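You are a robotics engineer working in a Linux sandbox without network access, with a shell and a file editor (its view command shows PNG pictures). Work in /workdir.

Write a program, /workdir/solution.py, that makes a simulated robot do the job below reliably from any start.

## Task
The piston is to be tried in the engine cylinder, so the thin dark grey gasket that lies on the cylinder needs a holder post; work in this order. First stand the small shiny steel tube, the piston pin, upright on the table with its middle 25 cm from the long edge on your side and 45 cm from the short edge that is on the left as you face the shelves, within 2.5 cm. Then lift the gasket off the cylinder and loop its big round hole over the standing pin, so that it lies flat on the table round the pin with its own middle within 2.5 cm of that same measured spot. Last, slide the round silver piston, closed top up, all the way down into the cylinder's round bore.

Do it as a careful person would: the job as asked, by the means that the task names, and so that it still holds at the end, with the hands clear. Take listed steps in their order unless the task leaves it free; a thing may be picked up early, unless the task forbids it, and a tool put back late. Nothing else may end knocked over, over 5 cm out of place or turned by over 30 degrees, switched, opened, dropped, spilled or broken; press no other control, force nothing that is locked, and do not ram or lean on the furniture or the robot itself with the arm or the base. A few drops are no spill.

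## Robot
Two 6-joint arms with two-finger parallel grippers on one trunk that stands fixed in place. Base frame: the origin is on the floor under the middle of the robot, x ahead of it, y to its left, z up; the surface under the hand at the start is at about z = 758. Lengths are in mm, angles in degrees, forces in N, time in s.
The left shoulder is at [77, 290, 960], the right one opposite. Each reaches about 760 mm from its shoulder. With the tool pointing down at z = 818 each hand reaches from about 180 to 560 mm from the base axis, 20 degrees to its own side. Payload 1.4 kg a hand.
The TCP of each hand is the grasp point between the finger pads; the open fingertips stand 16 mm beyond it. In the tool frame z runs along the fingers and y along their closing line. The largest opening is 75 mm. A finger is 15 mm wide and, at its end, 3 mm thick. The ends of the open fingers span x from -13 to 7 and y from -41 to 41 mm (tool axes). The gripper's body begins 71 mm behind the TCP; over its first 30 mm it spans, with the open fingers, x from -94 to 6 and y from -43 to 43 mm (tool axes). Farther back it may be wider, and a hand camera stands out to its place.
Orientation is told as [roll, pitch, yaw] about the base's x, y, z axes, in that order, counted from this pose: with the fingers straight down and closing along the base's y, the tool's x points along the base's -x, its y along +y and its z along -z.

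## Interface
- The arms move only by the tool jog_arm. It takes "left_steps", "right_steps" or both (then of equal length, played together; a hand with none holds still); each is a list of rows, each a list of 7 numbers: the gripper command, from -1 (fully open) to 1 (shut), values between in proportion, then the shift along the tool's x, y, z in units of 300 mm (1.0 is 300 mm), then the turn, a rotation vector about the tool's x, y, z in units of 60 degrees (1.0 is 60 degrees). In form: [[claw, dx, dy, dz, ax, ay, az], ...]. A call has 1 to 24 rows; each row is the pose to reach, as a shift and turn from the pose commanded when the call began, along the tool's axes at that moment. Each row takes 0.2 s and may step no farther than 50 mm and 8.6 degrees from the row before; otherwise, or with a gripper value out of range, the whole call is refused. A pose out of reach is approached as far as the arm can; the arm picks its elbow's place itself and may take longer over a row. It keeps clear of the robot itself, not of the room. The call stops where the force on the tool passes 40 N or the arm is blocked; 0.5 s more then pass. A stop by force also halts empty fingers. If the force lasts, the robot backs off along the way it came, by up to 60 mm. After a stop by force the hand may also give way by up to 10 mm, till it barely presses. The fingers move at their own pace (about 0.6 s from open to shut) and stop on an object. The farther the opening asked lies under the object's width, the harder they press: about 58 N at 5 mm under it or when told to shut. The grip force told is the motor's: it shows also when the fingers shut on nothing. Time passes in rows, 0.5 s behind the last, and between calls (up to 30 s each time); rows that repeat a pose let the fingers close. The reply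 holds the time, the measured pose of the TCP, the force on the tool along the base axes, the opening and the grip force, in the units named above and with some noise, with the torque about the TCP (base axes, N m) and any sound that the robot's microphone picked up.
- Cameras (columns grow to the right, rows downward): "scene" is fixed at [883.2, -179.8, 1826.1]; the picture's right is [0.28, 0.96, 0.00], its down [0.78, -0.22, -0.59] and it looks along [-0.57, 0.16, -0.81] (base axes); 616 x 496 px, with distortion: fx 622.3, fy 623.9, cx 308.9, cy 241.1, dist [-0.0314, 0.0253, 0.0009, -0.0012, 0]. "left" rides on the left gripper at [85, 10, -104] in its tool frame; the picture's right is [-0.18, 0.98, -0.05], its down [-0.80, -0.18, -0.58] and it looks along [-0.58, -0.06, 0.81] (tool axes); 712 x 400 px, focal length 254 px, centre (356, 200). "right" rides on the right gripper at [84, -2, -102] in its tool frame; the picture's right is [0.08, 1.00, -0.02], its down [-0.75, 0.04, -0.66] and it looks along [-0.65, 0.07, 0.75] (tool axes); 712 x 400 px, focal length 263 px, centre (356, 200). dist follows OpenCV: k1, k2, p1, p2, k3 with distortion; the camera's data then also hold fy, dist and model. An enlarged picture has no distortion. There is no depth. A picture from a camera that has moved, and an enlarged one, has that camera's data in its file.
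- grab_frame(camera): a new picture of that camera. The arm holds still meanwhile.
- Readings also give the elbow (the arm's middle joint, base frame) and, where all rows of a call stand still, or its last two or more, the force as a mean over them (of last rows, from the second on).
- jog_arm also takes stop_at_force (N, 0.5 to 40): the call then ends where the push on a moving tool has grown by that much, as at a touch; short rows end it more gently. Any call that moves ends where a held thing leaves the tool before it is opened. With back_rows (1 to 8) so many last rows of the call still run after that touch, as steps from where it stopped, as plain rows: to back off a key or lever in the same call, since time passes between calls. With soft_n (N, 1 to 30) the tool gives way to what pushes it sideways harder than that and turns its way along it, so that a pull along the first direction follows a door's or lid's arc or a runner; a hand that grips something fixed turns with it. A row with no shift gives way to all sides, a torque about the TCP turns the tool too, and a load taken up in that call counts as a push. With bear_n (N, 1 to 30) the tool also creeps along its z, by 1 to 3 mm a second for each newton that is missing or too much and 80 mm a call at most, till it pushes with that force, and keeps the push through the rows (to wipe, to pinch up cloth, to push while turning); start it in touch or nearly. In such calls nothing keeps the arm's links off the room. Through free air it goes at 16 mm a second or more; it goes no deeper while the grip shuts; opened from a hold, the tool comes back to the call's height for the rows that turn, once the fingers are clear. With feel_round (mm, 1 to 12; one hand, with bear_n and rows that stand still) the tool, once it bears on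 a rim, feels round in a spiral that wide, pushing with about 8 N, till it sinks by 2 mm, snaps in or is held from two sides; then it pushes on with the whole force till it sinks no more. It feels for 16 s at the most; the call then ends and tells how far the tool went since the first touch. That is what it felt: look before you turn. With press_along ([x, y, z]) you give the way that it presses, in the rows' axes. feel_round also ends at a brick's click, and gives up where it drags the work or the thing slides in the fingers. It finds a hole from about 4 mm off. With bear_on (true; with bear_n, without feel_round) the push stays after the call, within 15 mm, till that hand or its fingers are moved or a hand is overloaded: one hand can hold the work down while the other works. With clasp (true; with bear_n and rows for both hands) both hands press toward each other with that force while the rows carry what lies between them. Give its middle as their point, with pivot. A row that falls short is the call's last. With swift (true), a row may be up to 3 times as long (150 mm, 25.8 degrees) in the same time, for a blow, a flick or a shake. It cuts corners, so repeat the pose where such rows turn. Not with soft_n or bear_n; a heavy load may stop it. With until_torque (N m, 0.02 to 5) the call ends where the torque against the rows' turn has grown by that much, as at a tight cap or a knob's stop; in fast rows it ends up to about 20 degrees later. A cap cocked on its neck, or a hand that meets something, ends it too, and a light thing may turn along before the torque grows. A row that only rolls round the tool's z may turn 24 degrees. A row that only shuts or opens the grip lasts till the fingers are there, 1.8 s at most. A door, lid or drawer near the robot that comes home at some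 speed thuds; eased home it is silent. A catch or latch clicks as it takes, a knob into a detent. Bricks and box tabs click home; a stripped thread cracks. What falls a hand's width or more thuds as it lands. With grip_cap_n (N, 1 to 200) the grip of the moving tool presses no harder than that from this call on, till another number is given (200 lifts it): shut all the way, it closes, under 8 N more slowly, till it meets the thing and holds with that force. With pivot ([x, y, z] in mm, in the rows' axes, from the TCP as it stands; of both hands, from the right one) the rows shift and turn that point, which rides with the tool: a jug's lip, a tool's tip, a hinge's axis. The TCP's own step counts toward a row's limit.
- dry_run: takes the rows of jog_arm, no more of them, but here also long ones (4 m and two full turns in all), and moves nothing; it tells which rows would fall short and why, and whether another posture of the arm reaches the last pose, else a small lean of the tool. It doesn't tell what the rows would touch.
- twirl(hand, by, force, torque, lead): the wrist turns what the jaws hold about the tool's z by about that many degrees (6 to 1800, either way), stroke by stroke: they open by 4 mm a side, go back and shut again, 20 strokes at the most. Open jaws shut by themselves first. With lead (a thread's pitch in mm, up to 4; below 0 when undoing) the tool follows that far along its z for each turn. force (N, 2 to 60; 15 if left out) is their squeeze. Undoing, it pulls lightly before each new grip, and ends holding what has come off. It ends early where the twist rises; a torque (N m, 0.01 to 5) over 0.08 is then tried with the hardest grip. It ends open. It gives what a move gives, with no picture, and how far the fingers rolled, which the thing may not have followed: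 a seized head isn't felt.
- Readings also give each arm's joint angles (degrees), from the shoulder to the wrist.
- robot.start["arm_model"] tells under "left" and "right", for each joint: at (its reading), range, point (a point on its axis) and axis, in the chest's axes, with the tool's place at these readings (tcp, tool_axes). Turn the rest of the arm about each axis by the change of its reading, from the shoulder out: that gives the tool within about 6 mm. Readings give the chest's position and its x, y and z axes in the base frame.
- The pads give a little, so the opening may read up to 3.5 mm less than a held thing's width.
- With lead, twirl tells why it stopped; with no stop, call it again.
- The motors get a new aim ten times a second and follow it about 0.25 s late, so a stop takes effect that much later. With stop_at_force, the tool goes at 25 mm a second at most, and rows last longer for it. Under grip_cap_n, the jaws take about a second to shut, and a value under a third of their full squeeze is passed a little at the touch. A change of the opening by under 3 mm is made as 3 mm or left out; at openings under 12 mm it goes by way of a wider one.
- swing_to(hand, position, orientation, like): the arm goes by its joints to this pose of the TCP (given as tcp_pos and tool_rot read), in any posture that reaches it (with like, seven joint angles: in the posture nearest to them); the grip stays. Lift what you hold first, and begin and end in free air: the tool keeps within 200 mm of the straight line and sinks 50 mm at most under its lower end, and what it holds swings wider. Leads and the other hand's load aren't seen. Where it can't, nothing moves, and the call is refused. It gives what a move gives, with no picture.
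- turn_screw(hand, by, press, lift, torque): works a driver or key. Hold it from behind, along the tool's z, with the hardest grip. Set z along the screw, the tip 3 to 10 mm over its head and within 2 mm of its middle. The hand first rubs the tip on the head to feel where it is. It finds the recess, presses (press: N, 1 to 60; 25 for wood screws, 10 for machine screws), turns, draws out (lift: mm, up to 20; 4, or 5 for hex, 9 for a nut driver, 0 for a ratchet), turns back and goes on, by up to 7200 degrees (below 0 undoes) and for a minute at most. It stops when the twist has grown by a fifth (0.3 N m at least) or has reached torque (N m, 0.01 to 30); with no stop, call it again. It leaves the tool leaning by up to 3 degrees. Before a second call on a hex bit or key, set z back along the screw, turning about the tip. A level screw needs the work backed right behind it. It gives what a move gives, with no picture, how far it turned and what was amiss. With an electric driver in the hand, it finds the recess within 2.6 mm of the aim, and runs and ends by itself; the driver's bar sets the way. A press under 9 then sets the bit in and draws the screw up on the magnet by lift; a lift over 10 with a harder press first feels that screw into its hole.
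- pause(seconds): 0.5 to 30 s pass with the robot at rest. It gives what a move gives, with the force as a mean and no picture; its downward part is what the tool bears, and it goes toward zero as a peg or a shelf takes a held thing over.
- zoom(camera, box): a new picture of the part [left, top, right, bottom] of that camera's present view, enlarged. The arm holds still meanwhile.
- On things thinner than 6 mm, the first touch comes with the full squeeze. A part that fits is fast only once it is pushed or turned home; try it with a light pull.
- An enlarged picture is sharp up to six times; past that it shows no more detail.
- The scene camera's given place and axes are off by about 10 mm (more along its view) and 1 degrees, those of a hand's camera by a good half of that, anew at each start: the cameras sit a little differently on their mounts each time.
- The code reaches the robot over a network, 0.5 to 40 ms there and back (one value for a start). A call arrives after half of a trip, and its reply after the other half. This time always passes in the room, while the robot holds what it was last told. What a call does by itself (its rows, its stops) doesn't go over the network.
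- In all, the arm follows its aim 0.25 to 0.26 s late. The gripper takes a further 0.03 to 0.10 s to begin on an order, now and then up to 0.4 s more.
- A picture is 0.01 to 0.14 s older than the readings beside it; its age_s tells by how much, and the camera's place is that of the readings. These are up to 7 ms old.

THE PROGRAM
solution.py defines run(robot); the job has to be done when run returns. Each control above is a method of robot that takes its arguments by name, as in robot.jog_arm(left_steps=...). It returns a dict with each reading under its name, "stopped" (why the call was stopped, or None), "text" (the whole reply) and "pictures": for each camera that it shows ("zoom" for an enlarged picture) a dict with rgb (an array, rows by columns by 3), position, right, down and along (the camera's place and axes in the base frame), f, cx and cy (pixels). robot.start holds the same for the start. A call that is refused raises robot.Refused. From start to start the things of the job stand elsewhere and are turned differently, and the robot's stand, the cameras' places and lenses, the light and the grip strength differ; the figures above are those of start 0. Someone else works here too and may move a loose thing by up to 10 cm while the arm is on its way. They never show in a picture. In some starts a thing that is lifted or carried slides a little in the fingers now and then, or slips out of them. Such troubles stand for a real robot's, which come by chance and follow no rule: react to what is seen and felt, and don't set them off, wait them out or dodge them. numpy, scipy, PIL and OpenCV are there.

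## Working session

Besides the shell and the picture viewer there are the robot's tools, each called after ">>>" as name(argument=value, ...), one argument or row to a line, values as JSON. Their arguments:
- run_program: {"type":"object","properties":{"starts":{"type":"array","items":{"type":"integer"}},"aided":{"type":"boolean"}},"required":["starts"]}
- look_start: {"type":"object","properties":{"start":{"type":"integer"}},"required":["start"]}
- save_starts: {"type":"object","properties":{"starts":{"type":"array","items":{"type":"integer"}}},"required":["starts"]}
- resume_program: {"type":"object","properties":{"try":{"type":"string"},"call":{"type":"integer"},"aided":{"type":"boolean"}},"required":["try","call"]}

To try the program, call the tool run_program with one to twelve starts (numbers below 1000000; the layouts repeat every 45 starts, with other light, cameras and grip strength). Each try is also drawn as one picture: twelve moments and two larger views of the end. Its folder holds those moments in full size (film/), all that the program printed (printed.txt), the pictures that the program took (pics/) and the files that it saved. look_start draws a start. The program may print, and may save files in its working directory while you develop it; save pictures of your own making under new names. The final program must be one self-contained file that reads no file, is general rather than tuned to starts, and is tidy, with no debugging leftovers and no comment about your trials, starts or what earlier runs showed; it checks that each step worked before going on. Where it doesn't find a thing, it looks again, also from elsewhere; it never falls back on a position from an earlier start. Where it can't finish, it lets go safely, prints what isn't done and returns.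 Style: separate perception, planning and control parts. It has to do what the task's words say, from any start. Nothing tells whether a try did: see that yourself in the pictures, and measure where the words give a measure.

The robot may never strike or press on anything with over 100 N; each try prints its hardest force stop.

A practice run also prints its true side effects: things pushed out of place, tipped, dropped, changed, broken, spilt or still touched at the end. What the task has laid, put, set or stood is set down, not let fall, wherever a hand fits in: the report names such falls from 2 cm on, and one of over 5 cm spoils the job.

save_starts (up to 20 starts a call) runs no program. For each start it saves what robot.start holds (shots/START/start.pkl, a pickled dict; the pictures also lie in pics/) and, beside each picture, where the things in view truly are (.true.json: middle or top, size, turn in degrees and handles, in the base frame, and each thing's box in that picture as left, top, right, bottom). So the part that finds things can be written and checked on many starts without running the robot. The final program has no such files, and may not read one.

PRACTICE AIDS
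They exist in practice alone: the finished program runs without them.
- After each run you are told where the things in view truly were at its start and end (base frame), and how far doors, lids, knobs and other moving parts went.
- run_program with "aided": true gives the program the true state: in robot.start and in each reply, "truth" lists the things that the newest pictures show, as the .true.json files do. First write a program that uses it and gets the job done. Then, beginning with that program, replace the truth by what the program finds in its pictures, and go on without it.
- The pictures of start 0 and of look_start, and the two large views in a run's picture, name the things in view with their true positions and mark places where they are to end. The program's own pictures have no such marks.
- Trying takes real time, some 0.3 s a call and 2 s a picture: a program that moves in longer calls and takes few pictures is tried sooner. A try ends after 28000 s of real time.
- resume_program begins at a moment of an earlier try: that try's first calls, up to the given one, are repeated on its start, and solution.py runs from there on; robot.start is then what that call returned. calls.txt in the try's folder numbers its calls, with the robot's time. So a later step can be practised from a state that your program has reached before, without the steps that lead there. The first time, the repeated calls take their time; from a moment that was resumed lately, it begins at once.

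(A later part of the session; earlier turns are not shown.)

```bash
cd /workdir; cat src/60_job.py
```

```text
# ======================================================================================
# The job
# ======================================================================================

class Handler:
    """Picks things up, puts them down and slides them, checking each move by sight and touch."""

    def __init__(self, bench):
        self.bench = bench
        self.refuge = None
        self.pinches = 0

    def approach(self, grip, thing, within):
        """Bring the fingers to just above the thing, looking again on the way."""
        bench, arm, outward = self.bench, grip.arm, way_out(grip.on(thing))
        near = thing.skin if thing.shape.barrel else carry(thing.frame, [grip.tool[:3, 3] * [1, 1, 0]])
        depth = (near @ outward).max() - (fingertips(grip.on(thing)) @ outward).min()
        arm.set_opening(grip.opening)
        bench.go(arm, grip.on(thing, depth + 20))
        thing = bench.glance(arm, thing)
        arm.settle(grip.on(thing, depth + 5), within)
        bench.handled.add(thing.shape)
        return thing

    def pick_up(self, thing, grip, refuge):
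        """Take the thing; should anything go wrong, it will be put down at the refuge."""
        arm, name, self.refuge = grip.arm, thing.shape.name, refuge
        thing = self.approach(grip, thing, np.clip((grip.opening - grip.width) / 20, 0.7, 1.5))
        if thing.shape is GASKET and thing.on_table:
            self.pinches += 1
            roll = turn((-1, 0, 1)[self.pinches % 3] * EX)
            arm.move(grip.on(thing, -3) @ pose(rotation=roll), 3.0)
            arm.press(-5 * EZ)
        else:
            arm.move(grip.on(thing), 6.0)
            if arm.miss(grip.on(thing))[2] < -1.5:
                arm.lower(grip.on(thing))
            if arm.miss(grip.on(thing))[2] < -4.5:
                raise Setback(f"the fingers do not get round the {name}")
        arm.set_opening(0, grip.squeeze)
        if abs(arm.opening - grip.width + 1) > 4.5:
            raise Setback(f"the fingers have not closed on the {name}")
        aside = carry(inverse(arm.pose) @ grip.on(thing), PAD_END)[1]
        arm.load = thing.moved(pose(-aside * EY) @ inverse(arm.pose))
        arm.rise(20, 4.0)
        self.bench.check_hold(arm)

    def put_down(self, arm, target):
        """Carry the load over the target and lower it till it rests there."""
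        clear = 18 + PIN.height * 1.1 * (target.shape is GASKET)
        self.bench.go(arm, arm.placing(target, clear))
        self.bench.check_hold(arm)
        lowest = min(fingertips(arm.placing(target, 0))[:, 2].min() - TABLE_Z, 0)
        arm.settle(arm.placing(target, 7 - lowest), 2.0)
        arm.lower(arm.placing(target, -10), 2.5)
        self.let_go(arm, max(clear, 50))
        self.bench.note(target)

    def transfer(self, name, options):
        thing, grip, target = best_transfer(name, options)
        self.pick_up(thing, grip, target)
        self.put_down(grip.arm, target)

    def stand(self, thing, places):
        """Stand the pin or the piston at one of the places, or else lay it where that is easier."""
        bench, others = self.bench, self.bench.all_but(thing.shape)
        grips = pin_grips if thing.shape is PIN else piston_grips
        ends = [thing, thing.flipped] if thing.shape is PIN and not thing.level else [thing]

        def options(targets):
            return (option for end in ends
                    for option in transfers(end, grips(bench.arms, end), targets, others))

        righting = easiest(options(upright_at(places, others)))
        if righting[0] or thing.level:
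            self.transfer(thing.shape.name, [righting])
        else:
            self.transfer(thing.shape.name, options(lying_at(bench.free_places(thing), others)))

    def set_aside(self, thing):
        places = self.bench.free_places(thing)
        if thing.shape is GASKET:
            self.transfer_gasket(upright_at(places, self.bench.all_but(GASKET), -GASKET_MIDDLE[0]))
        else:
            self.stand(thing, places)

    def let_go(self, arm, rise):
        """Ease the strain, open the fingers a little and draw them away upward."""
        wider = 26 if arm.load and arm.load.shape is PIN else 12
        if arm.load:
            self.bench.note(arm.held)
        arm.load = None
        arm.press(0.0)
        arm.set_opening(arm.opening + wider)
        arm.rise(rise)

    def free_hands(self):
        """Put down what is still held, and bring the fingers clear."""
        for arm in self.bench.arms:
            with contextlib.suppress(Setback):
                if arm.holds:
                    self.put_down(arm, self.refuge)
            with contextlib.suppress(Setback):
                if arm.holds:
                    arm.lower(shifted(arm.pose, (TABLE_Z - 5 - arm.held.bottom) * EZ))
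            if arm.load and not arm.holds:
                self.bench.note(arm.held.moved(pose((TABLE_Z - arm.held.bottom) * EZ)))
                arm.load = None
            with contextlib.suppress(Setback):
                if arm.load or arm.position[2] < TABLE_Z + 160:
                    self.let_go(arm, 50)

    def transfer_gasket(self, targets):
        """Slide the gasket to where the fingers can take it, if need be, and carry it to a target."""
        bench = self.bench
        gasket, cylinder, walls = bench.things[GASKET], bench.things[CYLINDER], GASKET_WALLS

        def options(walls, way=np.zeros(3)):
            slid = bench.things[GASKET].moved(pose(way))
            return transfers(slid, gasket_grips(bench.arms, slid, walls), targets,
                             bench.all_but(GASKET), 70)

        def merit(walls, way):
            room, choice = easiest(options(walls, way))
            return room and 300 + 50 * room - angle_between(choice[1].tool[:3, 2], -EZ) - length(way)

        if gasket.level and not gasket.on_table:
            wall = max((180, 135, -135), key=lambda wall: merit([wall], overhang(gasket, cylinder, wall)))
            walls = [wall]
            for slides in itertools.count():
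                way = overhang(bench.things[GASKET], bench.things[CYLINDER], wall)
                dbg('SLIDE', wall, way)  #DBG
                if way @ level(bench.things[GASKET].yaw + wall) < 6:
                    break
                if slides == 3:
                    raise Setback("the gasket does not slide")
                self.slide_gasket(way, cylinder.at(GASKET_MIDDLE))
        elif gasket.on_table and not easiest(options(walls))[0]:
            ways = [span * level(yaw) for span in (40, 80, 130) for yaw in range(0, 360, 30)]
            ways = [way for way in ways if all(stands_free(gasket.moved(pose(part)), bench.all_but(GASKET))
                                               for part in np.linspace(way / 4, way, 4))]
            way = max(ways, key=lambda way: merit(walls, way) or -way[0], default=-40 * EX)
            self.slide_gasket(way, gasket.top + 3 * way)
        gasket, grip, target = best_transfer("gasket", options(walls))
        self.pick_up_squarely(gasket, grip, target)
        self.put_down(grip.arm, target)

    def pick_up_squarely(self, gasket, grip, refuge):
        """The gasket twists, and then works loose, in pads that are off its wall's middle."""
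        arm, along_wall = grip.arm, np.cross(EZ, grip.tool[:3, 1])
        self.pick_up(gasket, grip, refuge)
        for _ in range(2):
            gasket, slip = self.bench.things[GASKET], grip.tool @ arm.load.frame
            if length(turn_vector(slip[:3, :3])) < 5.5 or not gasket.level:
                return
            dbg('REGRIP', turn_vector(slip[:3, :3]), slip[:3, 3] @ along_wall)  #DBG
            arm.move(grip.on(gasket), 4.0)
            self.let_go(arm, 25)
            grip = replace(grip, tool=shifted(grip.tool, -(slip[:3, 3] @ along_wall) * along_wall))
            self.pick_up(self.bench.at_rest(self.bench.things[GASKET].levelled), grip, refuge)

    def slide_gasket(self, way, over):
        """Press the shut fingertips on the gasket and draw it along."""
        bench, gasket = self.bench, self.bench.things[GASKET]
        options = transfers(gasket, sliding_touches(bench.arms, gasket, way, over),
                            lambda *_: [gasket.moved(pose(way))], bench.all_but(GASKET), 25)
        touch = best_transfer("gasket", options)[1]
        arm = touch.arm
        gasket = self.approach(touch, gasket, 2.0)
        arm.move(touch.on(gasket, -4), 3.0)
        start = arm.pose
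        arm.press(-6 * EZ)
        push, goal = -6 * EZ, shifted(arm.pose, 1.1 * way)
        for _ in range(6):
            arm.move(goal, 3.0, push, stray=5)
            miss = arm.miss(goal) * [1, 1, 0]
            if length(miss) < 3 or arm.miss(goal)[2] > 6:
                break
            push = push + 0.13 * miss
        moved = -arm.miss(start) * [1, 1, 0]
        arm.press(-3 * EZ)
        arm.press(0.0)
        arm.move(shifted(start, moved + 25 * EZ), stray=10)
        view = bench.cameras.close_up(arm, bench.note(gasket.moved(pose(0.9 * moved))).skin)
        found = search(GASKET, [view], around(gasket.top + moved / 2, 60 + length(way) / 2),
                       [(gasket.top[2], [gasket.scale])])
        dbg('SLID', [(t.top - gasket.top, t.support) for t in found[:1]])  #DBG
        if not found or found[0].support < PLAUSIBLE:
            raise Setback("the gasket is out of sight")
        bench.note(found[0])

    def work_piston_in(self, arm, aside):
        """One try at the bore. If it fails, the piston is held just above it again."""
        bench = self.bench
        arm.settle(Entry(arm, bench.things[CYLINDER]).tool(11), 2.5)
        view = bench.check_hold(arm)
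        arm.load = with_tongues(arm.held, [view]).moved(inverse(arm.pose))
        entry = Entry(arm, bench.glance(arm, bench.things[CYLINDER]), aside)
        say = lambda t: dbg('ENTRY', t, (arm.held.foot - entry.mouth) @ turn(entry.way * EZ), entry.tilt, wrapped(entry.way))  #DBG
        arm.settle(entry.hovering(9), 1.5)
        arm.trace(entry.dipping())
        say('dip')  #DBG
        entry.take_touch()
        arm.trace(entry.rolling(entry.TILT - 2))
        say('lean')  #DBG
        for _ in range(3):
            arm.trace(entry.rolling(-1))
            bench.check_hold(arm)
            say('roll')  #DBG
            if entry.depth > 3.5 or entry.tilt < 0.5:
                break
        stalls = 0
        while entry.depth > 1.5 and entry.finger_room > 3 and stalls < 3:
            before = entry.depth
            arm.trace(entry.wobbling(1.5 + stalls / 2))
            if entry.depth < before + 1:
                stalls += 1
                bench.check_hold(arm)
            say('wobble')  #DBG
        arm.press(0.0)
        if entry.depth > PAST_TONGUES:
            return True
        for _ in range(3):
            if entry.depth > 1.5:
                arm.trace(entry.wobbling(1.5, downward=-1))
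        arm.move(entry.tool(11), 4.0, stray=10)
        return False

    def push_piston_home(self, piston):
        """Press on the middle of a piston that has stuck on its way down."""
        bench = self.bench
        below_deck = bench.things[CYLINDER].top[2] - piston.top[2]
        piston = piston.levelled
        sunk = piston.moved(pose(min(below_deck - 8, -5) * EZ))
        options = transfers(piston, touches(bench.arms, piston, [piston.top]), lambda *_: [sunk],
                            bench.all_but(PISTON, CYLINDER))
        touch = best_transfer("piston", options)[1]
        arm, above = touch.arm, touch.on(piston, max(below_deck, 0) + 20)
        arm.set_opening(0)
        bench.go(arm, above)
        arm.settle(touch.on(piston, 5), 1.5)
        for force in (4, 8, 16):
            if not arm.lower(touch.on(sunk)):
                break
            arm.press(-force * EZ)
            arm.press(0.0)
        arm.move(above, 6.0, stray=10)


class Job:
    """The three steps, each with its check."""

    ROUNDS, REPEATS = 24, 5

    def __init__(self, robot):
        self.bench = Bench(robot)
        self.handler = Handler(self.bench)
        self.steps = {"stand the pin on the spot": (self.pin_stands, self.stand_pin),
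                      "loop the gasket over the pin": (self.gasket_is_looped, self.loop_gasket),
                      "slide the piston into the bore": (self.piston_is_home, self.insert_piston)}
        self.undone = list(self.steps)
        self.gasket_laid = False

    def work(self):
        """Do the first step that is not seen to be done, till all of them are."""
        setbacks = []
        for _ in range(self.ROUNDS):
            try:
                if not self.bench.surveyed:
                    self.bench.survey()
                self.undone = list(self.steps)
                while self.undone and self.steps[self.undone[0]][0]():
                    self.undone.pop(0)
                dbg('UNDONE', self.undone[:1])  #DBG
                if not self.undone:
                    return
                self.steps[self.undone[0]][1]()
            except Setback as setback:
                print(f"Setback: {setback}.")
                dbg('SETBACK', setback)  #DBG
                self.handler.free_hands()
                setbacks.append(str(setback))
                if setbacks.count(str(setback)) == self.REPEATS:
                    return

    def finish(self):
        self.handler.free_hands()
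        for arm in sorted(self.bench.arms, key=lambda arm: -arm.position[2]):
            with contextlib.suppress(Setback):
                self.bench.park(arm)
        print("Not done: " + "; ".join(self.undone) + "." if self.undone else "The job is done.")

    def off_spot(self, place):
        return length((place - self.bench.spot)[:2])

    def pin_stands(self):
        pin = self.bench.find(PIN)
        return pin and pin.on_table and self.off_spot(pin.top) < 0.55 * SPOT_TOLERANCE

    def stand_pin(self):
        bench, self.gasket_laid = self.bench, False
        for shape in (GASKET, PISTON):
            thing = bench.find(shape) if shape in bench.handled else bench.things.get(shape)
            if thing and thing.bottom < TABLE_Z + 30 and (
                    thing.distance(bench.spot) < 55 or not stands_free(bench.things[PIN], [thing])):
                return self.handler.set_aside(thing)
        return self.handler.stand(bench.seen(PIN), [bench.spot])

    def gasket_is_looped(self):
        gasket, pin = self.bench.find(GASKET), self.bench.seen(PIN)
        return (gasket and self.gasket_laid and gasket.on_table
                and length((gasket.top - pin.top)[:2]) < gasket.radius
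                and self.off_spot(gasket.at(GASKET_MIDDLE)) < 0.7 * SPOT_TOLERANCE)

    def loop_gasket(self):
        """The pin ends between the middle of the gasket's hole and the middle of its outline."""
        pin = self.bench.seen(PIN)
        self.bench.seen(GASKET)
        self.gasket_laid = False
        place = np.r_[(pin.top + self.bench.spot)[:2] / 2, TABLE_Z]
        self.handler.transfer_gasket(upright_at([place], self.bench.all_but(GASKET),
                                                offset=-0.7 * GASKET_MIDDLE[0]))
        self.gasket_laid = True

    def piston_is_home(self):
        piston, cylinder = self.bench.find(PISTON), self.bench.things[CYLINDER]
        return piston and in_bore(piston, cylinder) and piston.foot[2] < cylinder.foot[2] + 5

    def insert_piston(self):
        bench, handler = self.bench, self.handler
        piston, cylinder = bench.seen(PISTON), bench.things[CYLINDER]
        if in_bore(piston, cylinder) and piston.foot[2] < cylinder.top[2] - PAST_TONGUES:
            return handler.push_piston_home(piston)
        if not piston.on_table:
            return handler.set_aside(piston)
        bench.find(CYLINDER)
        mouth = bench.seen(CYLINDER).top
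        target = replace(piston, frame=pose(mouth + (piston.height - 8) * EZ))
        options = transfers(piston, piston_grips(bench.arms, piston),
                            lambda grip, _: turned(grip, target, mouth), bench.all_but(PISTON), 26)
        _, grip, target = best_transfer("piston", options)
        handler.pick_up(piston, grip, refuge=piston)
        bench.go(grip.arm, grip.arm.placing(target, 26))
        for aside in (0, 0, 0, 90):
            if handler.work_piston_in(grip.arm, aside):
                return handler.let_go(grip.arm, 40)
            if angle_between(grip.arm.load.axis, grip.tool[2, :3]) > 6:
                break
        raise Setback("the piston does not enter the bore")


def run(robot):
    job = Job(robot)
    try:
        job.work()
    finally:
        job.finish()
```

```bash
cd /workdir; cat src/50_control.py src/55_bench.py
```

```text
# ======================================================================================
# Control
# ======================================================================================

class Arm:
    """Moves one hand to true poses.

    Each joint is a spring with friction between its aim and its angle. So an aim leads its joint
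    by the friction's lag in the direction of travel, and by what a load or a push takes.
    """

    FRICTION_LAG = np.array([0.14, 0.6, 0.42, 0.24, 0.3, 0.28])
    STIFFNESS = np.radians([80e3, 80e3, 80e3, 10e3, 10e3, 10e3])

    def __init__(self, robot, hand):
        self.robot, self.hand = robot, hand
        self.linkage = Linkage(robot.start, hand)
        self.true = TrueArm(self.linkage, robot.start["pictures"][hand])
        self.joints = self.aim = self.linkage.home
        self.play, self.strain = np.zeros((2, 6))
        self.opening = self.asked_opening = MAX_OPENING
        self.load = None

    @property
    def pose(self):
        return self.true.tool(self.joints, self.play)

    @property
    def position(self):
        return self.pose[:3, 3]

    @property
    def posture(self):
        return Posture(self.joints, self.play, self.opening)

    @property
    def holds(self):
        """Whether the load is still between the fingers."""
        return self.load is not None and self.opening > 5

    @property
    def held(self):
        """The load, which is kept in the tool frame, as it is in the world."""
        return self.load.moved(self.pose)

    @property
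    def work_point(self):
        """The point in the tool frame that is steered and that pushes."""
        return self.load.foot if self.load else PAD_END

    def placing(self, target, above):
        """The tool pose that has the load this far above the target."""
        return shifted(target.frame @ inverse(self.load.frame), above * EZ)

    def play_rows(self, aims, **options):
        """Command a run of joint aims, a row or more to each, and take in the readings."""
        aims = [aim for start, end in zip([self.aim] + aims, aims) for aim in self.split(start, end)]
        for first in range(0, len(aims), 24):
            batch = aims[first:first + 24]
            origin = inverse(self.linkage.forward(self.aim))
            claw = 1 - 2 * self.asked_opening / MAX_OPENING
            steps = [origin @ self.linkage.forward(aim) for aim in batch]
            rows = [np.r_[claw, s[:3, 3] / 300, turn_vector(s[:3, :3]) / 60].tolist() for s in steps]
            try:
                reply = self.robot.jog_arm(**{self.hand + "_steps": rows}, **options)
            except self.robot.Refused as refusal:
                raise Setback(f"a move was refused ({refusal})") from refusal
            self.take_readings(reply, batch)
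            if reply["stopped"]:
                self.regain_aim()
                raise Setback(f"the {self.hand} arm stopped ({reply['stopped']})")

    def regain_aim(self):
        """A stopped call leaves the aim unknown: set it anew to where the arm is."""
        tool = self.linkage.forward(self.joints)
        angles = Rotation.from_matrix(tool[:3, :3] @ TOOL_DOWN).as_euler("xyz", degrees=True)
        self.aim, self.strain = self.joints, np.zeros(6)
        with contextlib.suppress(self.robot.Refused):
            reply = self.robot.swing_to(hand=self.hand, position=tool[:3, 3].tolist(),
                                        orientation=angles.tolist(),
                                        like=np.insert(self.joints, 2, 0).tolist())
            self.take_readings(reply, [self.aim])

    def split(self, start, end):
        """The aims that lead from one to the next in steps that a row can take."""
        change = difference(self.linkage.forward(end), self.linkage.forward(start))
        count = int(np.ceil(max(length(change[:3]) / 46, length(change[3:]) / 8, 1)))
        return np.linspace(start, end, count + 1)[1:]

    def take_readings(self, reply, aims):
        rotation = Rotation.from_euler("xyz", reply[self.hand + "_tool_rot"], degrees=True)
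        read = pose(reply[self.hand + "_tcp_pos"], rotation.as_matrix() @ TOOL_DOWN)
        told = np.array(reply[self.hand + "_joint angles"])[Linkage.JOINTS]
        joints = self.linkage.solve(read, told, slack=20.0)
        joints = told if joints is None else joints
        lag, passing = self.FRICTION_LAG, self.joints
        load_lead = self.lead_for(joints)
        for aim in np.array(aims[:-1]).reshape(-1, 6) - load_lead:
            following = np.clip(passing, aim - lag, aim + lag)
            self.play = np.clip(self.play + passing - following, -TrueArm.PLAY, TrueArm.PLAY)
            passing = following
        self.play = np.clip(self.play + passing - joints, -TrueArm.PLAY, TrueArm.PLAY)
        self.joints, self.aim = joints, aims[-1]
        self.opening = reply[self.hand + "_width"]
        dbg('  ', self.hand[0], reply['time'], carry(self.pose, self.work_point), 'lead', self.aim - joints, 'F', np.array(reply[self.hand + "_ft_force"]), 'w', self.opening, reply[self.hand + '_gripper_force'], reply['stopped'] or '')  #DBG

    def lead_for(self, joints, push=0.0):
        """How far the aims must lead the joints to bear the load and to push with a force (N)."""
        tool, points, axes = self.linkage.chain(joints)
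        force = push + (self.load.weight if self.load else 0.0) * EZ
        return np.cross(axes, carry(tool, self.work_point) - points) @ force / self.STIFFNESS

    def line(self, start, seed, goal, stride, stray):
        """Joint angles along a straight line, one set to a row; None if it leaves the reach."""
        change, path = difference(goal, start), [seed]
        count = int(np.ceil(max(length(change[:3]) / stride, length(change[3:]) * 4 / stride, 1)))
        for i in range(count):
            waypoint = nudged(start, change * (i + 1) / count)
            path.append(self.true.solve(waypoint, path[-1], self.play, slack=2.0, stray=stray))
            if path[-1] is None:
                return None
        return path[1:]

    def follow(self, path, push=0.0, keep_lead=False):
        """Go through the joint angles. With keep_lead, the lead that is unaccounted for stays."""
        extra = keep_lead * (self.aim - self.joints - self.strain - self.lead_for(self.joints))
        aims = []
        pushes = np.broadcast_to(push, (len(path), 3))
        for before, joints, push in zip([self.joints] + path, path, pushes):
            share = np.clip(np.abs(joints - before) / 0.15, 0, 1) ** 2
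            sliding = 0.85 * self.FRICTION_LAG * np.sign(joints - before)
            self.strain = self.strain + share * (sliding - self.strain)
            aims.append(joints + self.strain + self.lead_for(joints, push) + extra)
        self.play_rows(aims + aims[-1:] * 2)

    def move(self, goal, stride=10.0, push=0.0, keep_lead=False, stray=1.0):
        """Go straight to the goal. At the end of the reach, the tool may tip by `stray`."""
        path = self.line(self.pose, self.joints, goal, stride, stray)
        if path is None:
            raise Setback(f"the {self.hand} arm cannot reach along its way")
        self.follow(path, push, keep_lead)

    def trace(self, course):
        """Go through pairs of tool pose and push."""
        path = [self.joints]
        for goal, _ in course:
            path.append(self.true.solve(goal, path[-1], self.play, slack=2.0, stray=3.0))
            if path[-1] is None:
                raise Setback(f"the {self.hand} arm cannot reach along its way")
        self.follow(path[1:], [push for _, push in course])

    def rise(self, height, stride=8.0):
        self.move(shifted(self.pose, height * EZ), stride, stray=20.0)

    def press(self, push=0.0):
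        """Stay in place and ease the push up, or down, to this force."""
        self.strain = np.zeros(6)
        self.play_rows(list(np.linspace(self.aim, self.joints + self.lead_for(self.joints, push), 5)))

    def miss(self, goal):
        return carry(goal, self.work_point) - carry(self.pose, self.work_point)

    def settle(self, goal, within=0.6):
        """Go to the goal. The wrist, which sticks the least, takes out the last level error."""
        self.move(goal, 6.0)
        for _ in range(3):
            if length(self.miss(goal)) > 3:
                self.move(goal, 4.0, keep_lead=True)
        for _ in range(6):
            miss = self.miss(goal)[:2]
            dbg('     miss', self.miss(goal), difference(goal, self.pose)[3:])  #DBG
            if length(miss) < within:
                break
            tool, points, axes = self.linkage.chain(self.joints)
            slopes = joint_slopes(carry(tool, self.work_point), points, axes)[:2, 3:5]
            step = np.r_[0, 0, 0, np.linalg.solve(slopes.T @ slopes + 0.3 * np.eye(2),
                                                  slopes.T @ miss), 0]
            resting = self.joints + self.lead_for(self.joints)
            way = np.sign(step) * (np.abs(step) > 0.08)
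            self.strain = way * np.maximum(way * (self.aim - resting), 0.6 * self.FRICTION_LAG)
            self.play_rows([resting + self.strain + 0.8 * step] * 2)

    def lower(self, goal, step=3.0):
        """Go down to the goal by steps. True if the hand is held up before it gets there."""
        shortfall = 0.0
        for _ in range(40):
            left = -self.miss(goal)[2]
            if left < 1 or shortfall > 3.5:
                break
            next_left = max(left - step, 0)
            self.move(shifted(goal, next_left * EZ), 3.0, keep_lead=True)
            behind = -self.miss(goal)[2] - next_left
            shortfall = shortfall + behind if behind > 0.6 * (left - next_left) else 0.0
        return shortfall > 3.5

    def set_opening(self, opening, squeeze=200.0):
        self.asked_opening = float(np.clip(opening, 0, MAX_OPENING))
        self.play_rows([self.aim] * 3, grip_cap_n=squeeze)


class Cameras:
    """Takes pictures with the hands' cameras and gives them their true poses."""

    def __init__(self, robot, arms):
        self.robot = robot
        self.survey = Survey({arm.hand: arm.true for arm in arms})

    def view(self, arm, picture):
        station = Station(arm.hand, picture, arm.posture)
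        self.survey.place(station)
        view = View(station, picture)
        for hull in gripper_hulls(arm.opening):
            view.hide(carry(station.pose @ arm.true.tool_in_camera, hull), 3)
        return view

    def find_fingers(self, arm):
        picture = self.robot.start["pictures"][arm.hand]
        view = View(Station(arm.hand, picture), picture)
        arm.true.tool_in_camera = find_fingers(view, arm.true.stated_mount)

    def look(self, arm):
        return self.view(arm, self.robot.grab_frame(camera=arm.hand)["pictures"][arm.hand])

    def close_up(self, arm, points, margin=15.0):
        """An enlarged picture of the points, as far as they are in view."""
        wide = self.robot.start["pictures"][arm.hand]
        size = np.array(wide["rgb"].shape[1::-1])
        local = carry(inverse(arm.true.camera(arm.posture)), points)
        depth = np.maximum(local[:, 2:], 20) / wide["f"]
        low = ((local[:, :2] - margin) / depth).min(0) + (wide["cx"], wide["cy"])
        high = ((local[:, :2] + margin) / depth).max(0) + (wide["cx"], wide["cy"])
        half = size / 2 * np.clip(((high - low) / size).max(), 1 / 5, 1)
        middle = np.clip((low + high) / 2, half, size - half)
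        box = np.r_[middle - half, middle + half].round().astype(int).tolist()
        return self.view(arm, self.robot.zoom(camera=arm.hand, box=box)["pictures"]["zoom"])


# ======================================================================================
# The bench: what is where
# ======================================================================================

PARKING = {"left": pose((230, 480, 1020), attitude(45, 10)),
           "right": pose((230, -480, 1020), attitude(-45, 10))}
WORK_AREA = (120, -400), (820, 480)
PLAUSIBLE, LIKELY, CONVINCING = 0.4, 0.6, 0.7


def around(place, radius):
    return place[:2] - radius, place[:2] + radius


class Bench:
    """Knows where things are, moves the hands among them, and looks again when in doubt."""

    def __init__(self, robot):
        self.arms = [Arm(robot, hand) for hand in HANDS]
        self.cameras = Cameras(robot, self.arms)
        self.things, self.corner = {}, None
        self.measured, self.handled, self.missing = set(), set(), set()
        self.tours = 0

    @property
    def surveyed(self):
        return self.corner is not None and len(self.things) == 4

    @property
    def spot(self):
        return carry(self.corner, (SPOT_FROM_SHORT_EDGE, SPOT_FROM_LONG_EDGE, 0))

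    @property
    def rests(self):
        """The heights of the table and of the cylinder's deck."""
        return TABLE_Z, TABLE_Z + self.things[CYLINDER].height

    def all_but(self, *shapes):
        return [thing for shape, thing in self.things.items() if shape not in shapes]

    def park(self, arm):
        if length(arm.position - PARKING[arm.hand][:3, 3]) > 60:
            arm.follow(route(arm, PARKING[arm.hand], self.all_but()))

    def go(self, arm, goal):
        for other in self.arms:
            if other is not arm:
                self.park(other)
        arm.follow(route(arm, goal, self.all_but(arm.load and arm.load.shape)))

    def tour(self):
        """Wide views of the table from many places, which differ from tour to tour."""
        views, aside = [], 25 * bool(self.tours) * level(140.0 * self.tours)
        self.tours += 1
        for arm in self.arms:
            for goal in tour_poses(arm, aside):
                with contextlib.suppress(Setback):
                    self.go(arm, goal)
                    views.append(self.cameras.look(arm))
                    self.cameras.survey.add(views[-1])
        self.cameras.survey.polish()
        return views

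    def survey(self):
        """Calibrate the hands, and find the table's corner and the things."""
        for arm in self.arms:
            self.cameras.find_fingers(arm)
        views = self.tour()
        if self.corner is None:
            self.corner = find_table_corner(views)
        for shape in (PIN, PISTON, GASKET):
            for thing in self.candidates(shape, views, WORK_AREA)[:1]:
                self.note(thing)
        if not self.surveyed:
            raise Setback("the table's edges and the parts do not all show")

    def note(self, thing):
        """Keep a thing's place. Till the gasket is handled, it also tells the cylinder's."""
        self.things[thing.shape] = thing
        if (thing.shape is GASKET and GASKET not in self.handled and not thing.on_table
                and PISTON in self.things):
            deck = shifted(thing.frame, -thing.height * EZ)
            self.things[CYLINDER] = Thing(CYLINDER, deck, self.things[PISTON].scale)
        return thing

    def seen(self, shape):
        """The thing, provided that the last search for it has found it."""
        if shape in self.missing:
            raise Setback(f"the {shape.name} is not to be found")
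        return self.things[shape]

    def at_rest(self, thing):
        """The thing level on the table or on the deck, if it is nearly so."""
        for z in self.rests:
            if thing.tilt < 8 and abs(thing.foot[2] - z) < 8:
                return thing.levelled.moved(pose((z + thing.height - thing.top[2]) * EZ))
        return thing

    def candidates(self, shape, views, region):
        """What looks like this shape in the views, the likeliest first."""
        if shape in self.measured:
            known = self.things[shape]
            found = [replace(thing, stretch=known.stretch) for z in self.rests
                     for thing in search(shape, views, region, [(z + known.height, [known.scale])])]
            found += search_fallen(known, views, region) if shape in self.handled else []
        else:
            levels = usual_levels(shape, CYLINDER.height * (shape is GASKET))
            found = search(shape, views, region, levels)
        return strongest_apart([thing for thing in found if thing.support > PLAUSIBLE], 4)

    def look_closely(self, thing):
        """Wide views and close-ups of a thing from two sides."""
        place, wide, close = thing.skin.mean(0) + thing.height / 2 * thing.axis, [], []
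        for swing in (35, -35):
            arm, goal = viewpoint(self.arms, place, self.all_but(), swing)
            self.go(arm, goal)
            wide.append(self.cameras.look(arm))
            self.cameras.survey.add(wide[-1])
            close.append(self.cameras.close_up(arm, thing.skin))
            close[-1].station = wide[-1].station
        return wide, close

    def measure(self, thing, views):
        """The thing fitted to close-ups; level unless it clearly fits better tilted."""
        thing, new_pin = self.at_rest(thing), thing.shape is PIN and PIN not in self.measured
        guesses = [thing] + [scan(thing, view, 12) for view in views]
        found = best_supported(rated(fit(guess, views, shift=(5, 5, 2), size=0.04 * new_pin), views)
                               for guess in guesses)
        tilted = rated(fit(found, views, 5.0, shift=(5, 5, 5), tilt=6), views)
        dbg('MEASURE', thing.shape.name, found.top, found.top - thing.top, found.yaw, found.scale, found.support, faintest_circle(found, views), 'tilted', tilted.tilt, tilted.support)  #DBG
        if new_pin:
            return replace(found, stretch=(found.top[2] - TABLE_Z) / found.height)
        return tilted if tilted.support > found.support + 0.15 * thing.level else found

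    def inspect(self, thing):
        """The thing as close looks show it, or None if they do not; and their wide views."""
        wide, close = self.look_closely(thing)
        if thing.shape is PISTON and in_bore(thing, self.things[CYLINDER]):
            cylinder = self.measure(self.things[CYLINDER], close)
            found = piston_in_bore(thing, cylinder, close)
            dbg('BORE', found.foot - cylinder.foot, found.tilt, found.support)  #DBG
            if found.support > LIKELY:
                self.note(cylinder)
                return found, wide
        found = self.measure(thing, close)
        if found.support < CONVINCING or found.level and faintest_circle(found, close) < 0.3:
            return None, wide
        return with_tongues(found, close) if found.shape is PISTON and found.level else found, wide

    def find(self, shape):
        """Look where the thing was last seen, then round about, then over the whole table."""
        def first_confirmed(views, region):
            inspected = (self.inspect(guess)[0] for guess in self.candidates(shape, views, region))
            return next(filter(None, inspected), None)

        self.missing.add(shape)
        found, views = self.inspect(self.things[shape])
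        found = (found or first_confirmed(views, around(self.things[shape].top, 190))
                 or first_confirmed(self.tour(), WORK_AREA))
        if found:
            self.missing.remove(shape)
            self.measured.add(shape)
            self.note(found)
        return found

    def free_places(self, thing):
        """Bare places on the table, off the spot and easy to reach; the nearest to the thing first."""
        places = [place for place in self.cameras.survey.bare_places(60)
                  if carry(inverse(self.corner), place)[:2].min() > 70
                  and length(place - self.spot) > 170
                  and all(other.distance(place) > 85 for other in self.all_but(thing.shape))
                  and any(240 < length((place - arm.linkage.points[0])[:2]) < 420 for arm in self.arms)]
        return sorted(places, key=lambda place: length(place - thing.top))[:24:4]

    def glance(self, arm, thing):
        """The thing as one close look from where the hand is shows it."""
        view = self.cameras.close_up(arm, thing.skin)
        if arm.load:
            view.hide(arm.held.skin, 6)
        found = refit(thing, view, (3, 3, 1.5), spin=4)
        dbg('GLANCE', thing.shape.name, found.top, found.top - thing.top, found.yaw, found.support)  #DBG
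        if found.support < LIKELY:
            raise Setback(f"the {thing.shape.name} is not where it was")
        return self.note(found)

    def check_hold(self, arm):
        """Look how the load sits in the fingers; returns the view."""
        view = self.cameras.close_up(arm, arm.held.skin)
        held = refit(arm.held, view, (3, 3, 3), spin=10)
        tilted = refit(held, view, (6, 6, 6), tilt=6, spin=10)
        if max(held.support, tilted.support) < 0.7:
            tilted = refit(arm.held, view, (9, 9, 9), tilt=22, spin=22, starts=150)
        dbg('HOLD', held.shape.name, held.top - arm.held.top, held.yaw - arm.held.yaw, held.support, 'tilted', tilted.top - arm.held.top, (tilted.axis - held.axis)[:2] * 57.3, tilted.support)  #DBG
        if tilted.support > held.support + (-0.05 if held.shape is PISTON else 0.08):
            held = tilted
        if held.support > 0.5:
            arm.load = held.moved(inverse(arm.pose))
        return view
```

```bash
cd /workdir; cat dev/pred.py; python3 dev/pred.py 040_start54 040_start56 040_start51 040_start52; cat src/30_table.py
```

```text
import sys; sys.path.insert(0,'/workdir/dev')
names=sys.argv[1:]; sys.argv=sys.argv[:1]
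from free import *
def gauge(b,r):
    T={}
    for n,k,d in r.L[:35]:
        for t in d.get('truth',[]): T.setdefault(t['name'],t)
    if 'wrist pin' not in T or len(b.things)<4: return 'none'
    A=np.array([b.things[PIN].top,b.things[PISTON].top,b.things[GASKET].at(GASKET_MIDDLE)])[:,:2]; B=np.array([T[k]['centre'][:2] for k in ('wrist pin','piston','steel head gasket')])
    a,c=A-A.mean(0),B-B.mean(0); ang=np.degrees(np.arctan2((a[:,0]*c[:,1]-a[:,1]*c[:,0]).sum(),(a*c).sum())); R=turn(ang*EZ)[:2,:2]
    t=T['folding table top']; Q=turn(t['yaw']*EZ)[:2,:2]; goal=np.array((t.get('centre') or t['top'])[:2])+Q@[-455,-205]
    return f"g {ang:.1f} {(B.mean(0)-R@A.mean(0)).round()} res {length(a@R.T-c).max():.1f} spot {((R@(b.spot[:2]-A.mean(0))+B.mean(0)-goal)@Q).round()} pin {b.things[PIN].support:.2f}"
for name in names:
    r=Replay(name); b=Bench(r)
    if int(name[:3])<39: TOUR['left']=TOUR['left'][:9]; TOUR['right']=TOUR['right'][:7]
    calls=[d for d in pickle.load(open(f'runs/{name}/views.pkl','rb')) if 'zoom' not in r.L[d['call']][2]['pictures']]
    def see(d):
        a=b.arms[HANDS.index(d['camera'])]; a.joints,a.play,a.opening=d['posture']; return b.cameras.view(a,withrgb(r.L[d['call']][2])['pictures'][a.hand])
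    S=b.cameras.survey; N=16 if int(name[:3])<39 else 20
    def tour():
        for d in calls[:N]: S.add(see(d))
        S.polish(); return list(S.views)
    b.tour=tour
    try: b.survey()
    except Setback: pass
    s=name+' '+gauge(b,r)
    for a in b.arms:
        for d in sorted([d for d in calls[N:] if d['camera']==a.hand],key=lambda d:d['posture'][0][2])[:1]:
            v=see(d); e,n=freepose(S,v); S.add(v); S.views.pop(); S.forget_matches(v); e2,n=freepose(S,see(d))
            s+=f" | {a.hand[0]} {a.joints[2]:.0f} {e[:3].round()} -> {length(e2[:3]):.1f}"
    print(s,flush=True)
040_start54 g -0.0 [1. 2.] res 1.5 spot [-6. -3.] pin 0.74 | l 36 [ 1.  2. -0.] -> 1.5 | r 47 [0. 1. 0.] -> 1.0
040_start56 g 0.3 [-0. -5.] res 0.6 spot [-7.  1.] pin 0.77 | l 46 [ 1. -0. -0.] -> 0.5
040_start51 g -0.1 [-0. -1.] res 1.3 spot [-6. -3.] pin 0.77 | l 54 [1. 1. 1.] -> 0.8 | r 37 [ 0. -1.  1.] -> 0.8
040_start52 g -0.1 [2. 2.] res 0.2 spot [-3.  1.] pin 0.88 | l 25 [-0.  1. -1.] -> 0.6 | r 38 [ 0. -1.  0.] -> 1.0
# ======================================================================================
# Perception: the table's edges
# ======================================================================================

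def rim_points(view):
    """Places where the brown top meets the table's pale grey rim, with their outward normals."""
    places, runs, _ = view.edges_on_plane(TABLE_Z, 3.2 * view.lens[0, 0])
    normals = unit(np.cross(runs, EZ))
    probes = places[:, None] + np.array([-9, -7, -5, 4, 6, 8])[:, None] * normals[:, None]
    tones = sample(view.tone, view.project(probes))
    brighter, redder = (tones[:, 3:].mean(1) - tones[:, :3].mean(1)).T[:2]
    outward = -np.sign(redder)
    chosen = view.shows(probes).all(1) & (np.abs(redder) > 0.1) & (brighter * outward > -0.1)
    return places[chosen], (normals * outward[:, None])[chosen]


def best_rim_line(sightings, yaw):
    """Among lines with this outward heading, the best supported: its support and its points.

    Support is the length along which the rim was seen, counted more where views agree on it.
    """
    outward, along = level(yaw), level(yaw + 90)
    facing = [places[normals @ outward > 0.96] for places, normals in sightings]
    offsets, stretches = np.arange(-900, 1100, 2.5), np.arange(-1200, 1200, 25)
    counts = 0
    for places in facing:
        seen = np.histogram2d(places @ outward, places @ along, (offsets, stretches))[0]
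        counts += cv2.boxFilter(seen, -1, (1, 3), normalize=False) > 3
    support = 25 * np.minimum(counts, 3).sum(1) / 3
    points = np.concatenate(facing)
    return support.max(), points[np.abs(points @ outward - offsets[support.argmax()] - 1.25) < 6]


def find_table_corner(views):
    """The frame at the near left corner, x along the long edge and y across the table, or None."""
    sightings = [rim_points(view) for view in views]

    def edges(yaw):
        return best_rim_line(sightings, yaw - 90), best_rim_line(sightings, yaw + 180)

    yaw = max(np.arange(-150, -30, 0.5), key=lambda a: np.prod([line[0] for line in edges(a)]))
    (long_support, long_edge), (short_support, short_edge) = edges(yaw)
    dbg('table', yaw, long_support, short_support)  #DBG
    if min(long_support, short_support) < 130:
        return None
    spans = np.vstack([long_edge - long_edge.mean(0), np.cross(short_edge - short_edge.mean(0), EZ)])
    run, stray = spans @ level(yaw), spans @ level(yaw + 90)
    rotation = turn((yaw + np.degrees(run @ stray / (run @ run))) * EZ)
    inside = np.median(short_edge @ rotation[:, 0]), np.median(long_edge @ rotation[:, 1])
    return pose(rotation @ np.r_[inside, TABLE_Z], rotation)
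```

```bash
cd /workdir; python3 dev/res.py 040; python3 dev/res.py 039; for s in 54 56; do grep -n "MEASURE pin\|HOLD pin\|UNDONE\|SETBACK\|GLANCE pin\|table" runs/040_start$s/dbg.txt | cut -c1-200; done
```

```text
040_start45 742 pin [-40.  -0.] 90 gasket [-158.  -99.] 0 piston [-97. 130. -15.] cyl [0. 0.] 0.0 dips 0 plans ngggn setb 10
040_start46 191 pin [-5. -1.] 0 gasket [-8. -1.] 0 piston [ -1.   4. -15.] cyl [-2.  0.] 4.0 dips 1 plans nggs setb 0
040_start48 196 pin [-2. -8.] 0 gasket [-2. -1.] 0 piston [  0.   3. -14.] cyl [-2.  0.] 4.0 dips 1 plans nggs setb 0
040_start51 202 pin [-4. -1.] 0 gasket [-0. -4.] 0 piston [  0.   3. -14.] cyl [-1.  2.] 2.0 dips 1 plans nggs setb 0
040_start52 282 pin [-4. -2.] 0 gasket [-6.  2.] 0 piston [ -4.   3. -14.] cyl [0. 0.] 0.0 dips 1 plans nggsss setb 1
040_start53 268 pin [-5.  3.] 0 gasket [-4.  1.] 0 piston [  0.   3. -15.] cyl [-2. -2.] 0.0 dips 1 plans nnggss setb 1
040_start54 199 pin [-11. -12.] 0 gasket [-9. -5.] 0 piston [  0.   3. -16.] cyl [0. 1.] 0.0 dips 1 plans nggs setb 0
040_start55 235 pin [-1. -9.] 0 gasket [ 4. -2.] 0 piston [  1.   3. -15.] cyl [-3.  3.] 1.0 dips 1 plans nggss setb 0
040_start56 191 pin [-15.  -9.] 0 gasket [-14.  -1.] 0 piston [  0.   3. -14.] cyl [-2. -1.] -4.0 dips 1 plans nggs setb 0
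040_start57 201 pin [-3.  1.] 0 gasket [-3.  5.] 0 piston [  0.   3. -16.] cyl [-2.  0.] 3.0 dips 1 plans nggs setb 0
040_start58 201 pin [-2. -6.] 0 gasket [-4. -3.] 0 piston [  0.   4. -16.] cyl [-1.  0.] 4.0 dips 1 plans nggs setb 0
040_start59 218 pin [-3.  1.] 0 gasket [-0. -0.] 0 piston [  0.   3. -15.] cyl [-1.  1.] 3.0 dips 2 plans nggs setb 0
039_start49 250 pin [-5. -0.] 0 gasket [-2.  4.] 0 piston [  1.   3. -15.] cyl [-2.  5.] -3.0 dips 1 plans nggss setb 1
039_start50 200 pin [ 1. -0.] 0 gasket [1. 2.] 0 piston [  0.   3. -15.] cyl [-2. -2.] -3.0 dips 1 plans nggs setb 0
039_start65 200 pin [-7. -1.] 0 gasket [-8.  2.] 0 piston [ -1.   3. -14.] cyl [-4.  0.] 8.0 dips 1 plans nggs setb 0
039_start67 197 pin [-4.  5.] 0 gasket [-6.  7.] 0 piston [  0.   3. -15.] cyl [-3. -1.] 5.0 dips 1 plans nggs setb 0
039_start68 287 pin [-4.  1.] 0 gasket [-10.   1.] 0 piston [  0.   4. -15.] cyl [ 1. -1.] -5.0 dips 1 plans nggsss setb 1
039_start69 207 pin [-3. -0.] 0 gasket [1. 0.] 0 piston [ -1.   4. -15.] cyl [-1.  0.] 0.0 dips 1 plans nggs setb 0
039_start72 193 pin [-6. -5.] 0 gasket [-9. -3.] 0 piston [ -2.   3. -15.] cyl [-3.  0.] 0.0 dips 1 plans nggs setb 0
039_start74 201 pin [-3. -4.] 0 gasket [ 3. -4.] 0 piston [  0.   3. -15.] cyl [-2.  1.] 2.0 dips 1 plans nggs setb 0
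27:43 table -94.5 741.67 650.0
75:52 MEASURE pin [518.03 128.19 807.02] [-0.16  0.66  1.83] 0.03 1.0 0.93 0.79 tilted 0.62 0.93
76:52 UNDONE ['stand the pin on the spot']
80:55 GLANCE pin [520.45 129.4  807.27] [2.42 1.22 0.25] 0.06 0.98
92:63 HOLD pin [ 0.09 -0.62 -0.55] -0.86 0.81 tilted [ 5.33 -3.59 -4.64] [1.4  5.22] 0.97
95:65 HOLD pin [ 0.77 -0.38 -0.45] -0.56 0.92 tilted [ 0.8  -0.46 -0.55] [-0.78 -0.78] 0.93
111:82 MEASURE pin [440.43 196.53 807.49] [-8.79  8.04  0.46] 4.61 1.0 0.96 0.86 tilted 0.27 0.96
117:90 UNDONE ['loop the gasket over the pin']
170:130 MEASURE pin [440.38 196.68 807.4 ] [-0.05  0.15  0.37] 4.62 1.0 0.98 0.84 tilted 0.41 0.99
180:143 UNDONE ['slide the piston into the bore']
229:183 MEASURE pin [439.95 195.29 807.01] [-0.43 -1.39 -0.02] 4.63 1.0 0.97 0.84 tilted 0.41 0.96
239:197 UNDONE []
28:44 table -84.0 741.67 583.33
76:53 MEASURE pin [676.92 301.2  805.46] [-0.15 -2.16 -1.12] 0.04 1.06 1.0 0.89 tilted 0.62 1.0
77:53 UNDONE ['stand the pin on the spot']
81:56 GLANCE pin [677.03 299.31 806.55] [ 0.12 -1.89  1.08] 0.07 1.0
91:64 HOLD pin [-0.05  2.92  2.6 ] -0.43 0.6 tilted [ 4.24 -3.56  5.37] [4.34 0.12] 0.7
94:66 HOLD pin [ 0.06  0.64 -0.  ] 0.04 0.7 tilted [13.27 -0.48 -0.  ] [0.03 0.29] 0.8
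106:79 MEASURE pin [438.31 267.67 805.92] [-12.42   5.19   0.46] -5.56 1.06 0.98 0.93 tilted 0.22 0.98
110:85 UNDONE ['loop the gasket over the pin']
165:126 MEASURE pin [438.27 267.57 806.18] [-0.05 -0.1   0.72] -5.57 1.06 0.98 0.87 tilted 0.33 0.98
174:138 UNDONE ['slide the piston into the bore']
221:177 MEASURE pin [438.1  264.51 805.52] [-0.17 -3.06  0.06] -5.57 1.06 0.96 0.9 tilted 0.4 0.95
229:189 UNDONE []
```

```bash
cd /workdir; cat dev/ov.py; python3 dev/ov.py 040_start56 64 66; grep -h "HOLD pin" runs/039_start*/dbg.txt runs/040_start*/dbg.txt | cut -c1-150 | awk '{print}' | head -60
```

```text
exec(open('/workdir/dev/rp.py').read())
run=sys.argv[1]; calls=[int(a) for a in sys.argv[2:]]
V={v.call:v for v in loadviews(run)}
S=pickle.load(open(f'runs/{run}/states.pkl','rb'))
un = lambda t: t and Thing(dict(pin=PIN, piston=PISTON, gasket=GASKET, cylinder=CYLINDER)[t[0]], *t[1:])
fs=[]
for c in calls:
    c=min(k for k in V if k>=c); v=V[c]; s=pickle.loads(S[min(c,max(S))]); sets=[]
    for t in map(un,s['things']):
        p,_,f=t.outline(v); sets.append(p[f])
    for a in s['arms']:
        if a['load']:
            t=un(a['load']).moved(v.tool); p,_,f=t.outline(v); sets.append(p[f])
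    cv2.imwrite(f'v/o{c}.png',overlay(v,*sets)); fs.append(f'v/o{c}.png')
mont(fs,'v/a.png',2,1)
61 HOLD pin [-2.91  0.51  1.72] -0.91 1.0 tilted [-2.81  0.76  1.72] [0.15 0.56] 1.0
63 HOLD pin [ 4.37 -1.63 -2.76] 0.92 0.94 tilted [ 4.5  -1.59 -2.77] [-0.89  0.68] 0.94
61 HOLD pin [-0.9   0.9   0.01] 0.02 1.0 tilted [-1.08  1.16  0.01] [-0.15  0.34] 1.0
63 HOLD pin [-0.25 -0.28 -2.76] 0.83 1.0 tilted [-0.54 -0.27 -2.76] [-0.07 -0.13] 1.0
62 HOLD pin [ 1.01 -0.87 -0.46] 0.1 1.0 tilted [-0.34  0.12  0.12] [ 0.8 -0.4] 1.0
64 HOLD pin [ 0.1  -0.03 -2.2 ] -0.09 1.0 tilted [-1.35  0.29 -1.67] [ 0.16 -0.45] 1.0
61 HOLD pin [ 2.77 -1.12 -0.05] -0.02 1.0 tilted [ 3.93 -1.15 -0.06] [-0.43  0.83] 0.88
63 HOLD pin [-0.35  0.56  0.  ] 0.01 1.0 tilted [-2.92  2.37  0.08] [1.9  0.49] 0.88
61 HOLD pin [-0.89  0.37 -2.76] 0.84 1.0 tilted [-0.88  0.31 -2.76] [ 0.18 -0.17] 1.0
63 HOLD pin [ 0.03 -0.09 -0.  ] -0.01 1.0 tilted [ 0.28 -0.26 -0.  ] [ 0.44 -0.31] 1.0
61 HOLD pin [ 1.23 -0.57 -1.4 ] 0.0 0.89 tilted [-0.66  0.95 -0.96] [ 1.24 -0.58] 0.92
63 HOLD pin [ 1.36 -0.29 -0.41] -0.25 0.89 tilted [-0.66  0.8  -0.06] [ 1.66 -0.43] 0.91
59 HOLD pin [ 0.68  0.04 -2.53] 0.98 0.93 tilted [-0.81  0.87 -0.48] [ 2.72 -0.47] 0.93
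61 HOLD pin [ 0.41 -0.62 -1.1 ] 1.01 0.97 tilted [-3.34  1.21  3.69] [ 3.93 -1.02] 1.0
60 HOLD pin [ 5.07 -2.22  1.34] -0.09 1.0 tilted [ -6.25 -10.49   0.04] [-0.54 -0.56] 0.95
62 HOLD pin [-3.23  1.16  1.72] -0.88 1.0 tilted [-3.61  1.36  1.73] [ 1.23 -0.68] 1.0
61 HOLD pin [ 1.03 -0.59  0.03] -0.06 1.0 tilted [-0.04 -0.    0.89] [ 1.22 -0.77] 1.0
63 HOLD pin [-0.08 -0.33  0.11] 0.04 1.0 tilted [-1.14  0.28  0.93] [ 1.19 -0.82] 1.0
61 HOLD pin [-0.   -0.12  0.  ] 0.67 1.0 tilted [-0.03 -0.05  0.11] [ 1.73 -0.61] 1.0
63 HOLD pin [-0.09  0.17 -0.24] -0.08 1.0 tilted [-0.28  0.34  0.  ] [ 1.7  -0.72] 1.0
61 HOLD pin [ 1.69 -0.9   0.39] -0.03 1.0 tilted [ 0.45 -0.5   0.84] [ 0.63 -0.43] 0.97
63 HOLD pin [ 0.62 -0.38 -0.4 ] 0.05 1.0 tilted [ 0.36 -0.26 -0.3 ] [0.2  0.07] 1.0
62 HOLD pin [-3.49  1.48  1.59] -0.37 0.97 tilted [-5.12  2.12  1.82] [ 0.38 -0.12] 0.95
64 HOLD pin [-1.64  0.46  0.16] -0.03 0.92 tilted [-0.96  0.2   0.04] [ 0.9  -0.05] 0.97
64 HOLD pin [ 2.06 -0.79 -2.34] 0.2 1.0 tilted [ 0.6 -0.1 -1.7] [ 0.78 -0.28] 1.0
66 HOLD pin [-0.2   0.15 -0.37] -0.02 1.0 tilted [-2.11  0.83  0.45] [ 0.81 -0.16] 1.0
61 HOLD pin [14.81 -5.57  0.26] -1.01 0.7 tilted [27.99 -7.54  0.26] [-0.03 -0.2 ] 0.8
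63 HOLD pin [ 0.08  0.34 -0.  ] 0.01 0.8 tilted [-0.44  6.47 -0.07] [2.44 4.39] 1.0
92 HOLD pin [ 2.37 -0.81 -1.55] 0.83 0.97 tilted [-1.3   0.11  2.23] [ 2.82 -0.72] 0.97
94 HOLD pin [-0.49  0.18  0.22] 0.3 0.8 tilted [-4.78  1.35  4.52] [ 3.45 -1.16] 0.9
63 HOLD pin [ 0.09 -0.62 -0.55] -0.86 0.81 tilted [ 5.33 -3.59 -4.64] [1.4  5.22] 0.97
65 HOLD pin [ 0.77 -0.38 -0.45] -0.56 0.92 tilted [ 0.8  -0.46 -0.55] [-0.78 -0.78] 0.93
61 HOLD pin [ 0.36 -0.6   0.63] -0.31 1.0 tilted [-0.96 -0.06  1.21] [ 0.63 -0.58] 1.0
63 HOLD pin [ 0.33 -0.05 -0.3 ] 0.06 1.0 tilted [-1.07  0.79  0.34] [ 0.62 -0.77] 1.0
64 HOLD pin [-0.05  2.92  2.6 ] -0.43 0.6 tilted [ 4.24 -3.56  5.37] [4.34 0.12] 0.7
66 HOLD pin [ 0.06  0.64 -0.  ] 0.04 0.7 tilted [13.27 -0.48 -0.  ] [0.03 0.29] 0.8
62 HOLD pin [-0.64  0.78  0.01] 0.02 1.0 tilted [-0.89  1.21  0.01] [-0.02  0.47] 0.88
64 HOLD pin [ 0.22 -0.09 -0.  ] -0.0 1.0 tilted [ 0.51 -0.32 -0.  ] [ 0.37 -0.34] 1.0
62 HOLD pin [ 1.18 -0.96 -0.02] -0.01 1.0 tilted [ 0.98 -0.9   0.05] [ 0.2  -0.11] 1.0
64 HOLD pin [0.17 0.24 0.02] -0.01 1.0 tilted [-0.11  0.32  0.12] [ 0.03 -0.2 ] 1.0
66 HOLD pin [-0.69  0.06  0.73] 0.9 1.0 tilted [-1.34  0.24  0.9 ] [0.57 0.1 ] 1.0
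68 HOLD pin [-0.05 -0.03  0.2 ] -0.25 1.0 tilted [-0.02  0.01  0.19] [0.07 0.1 ] 1.0
```

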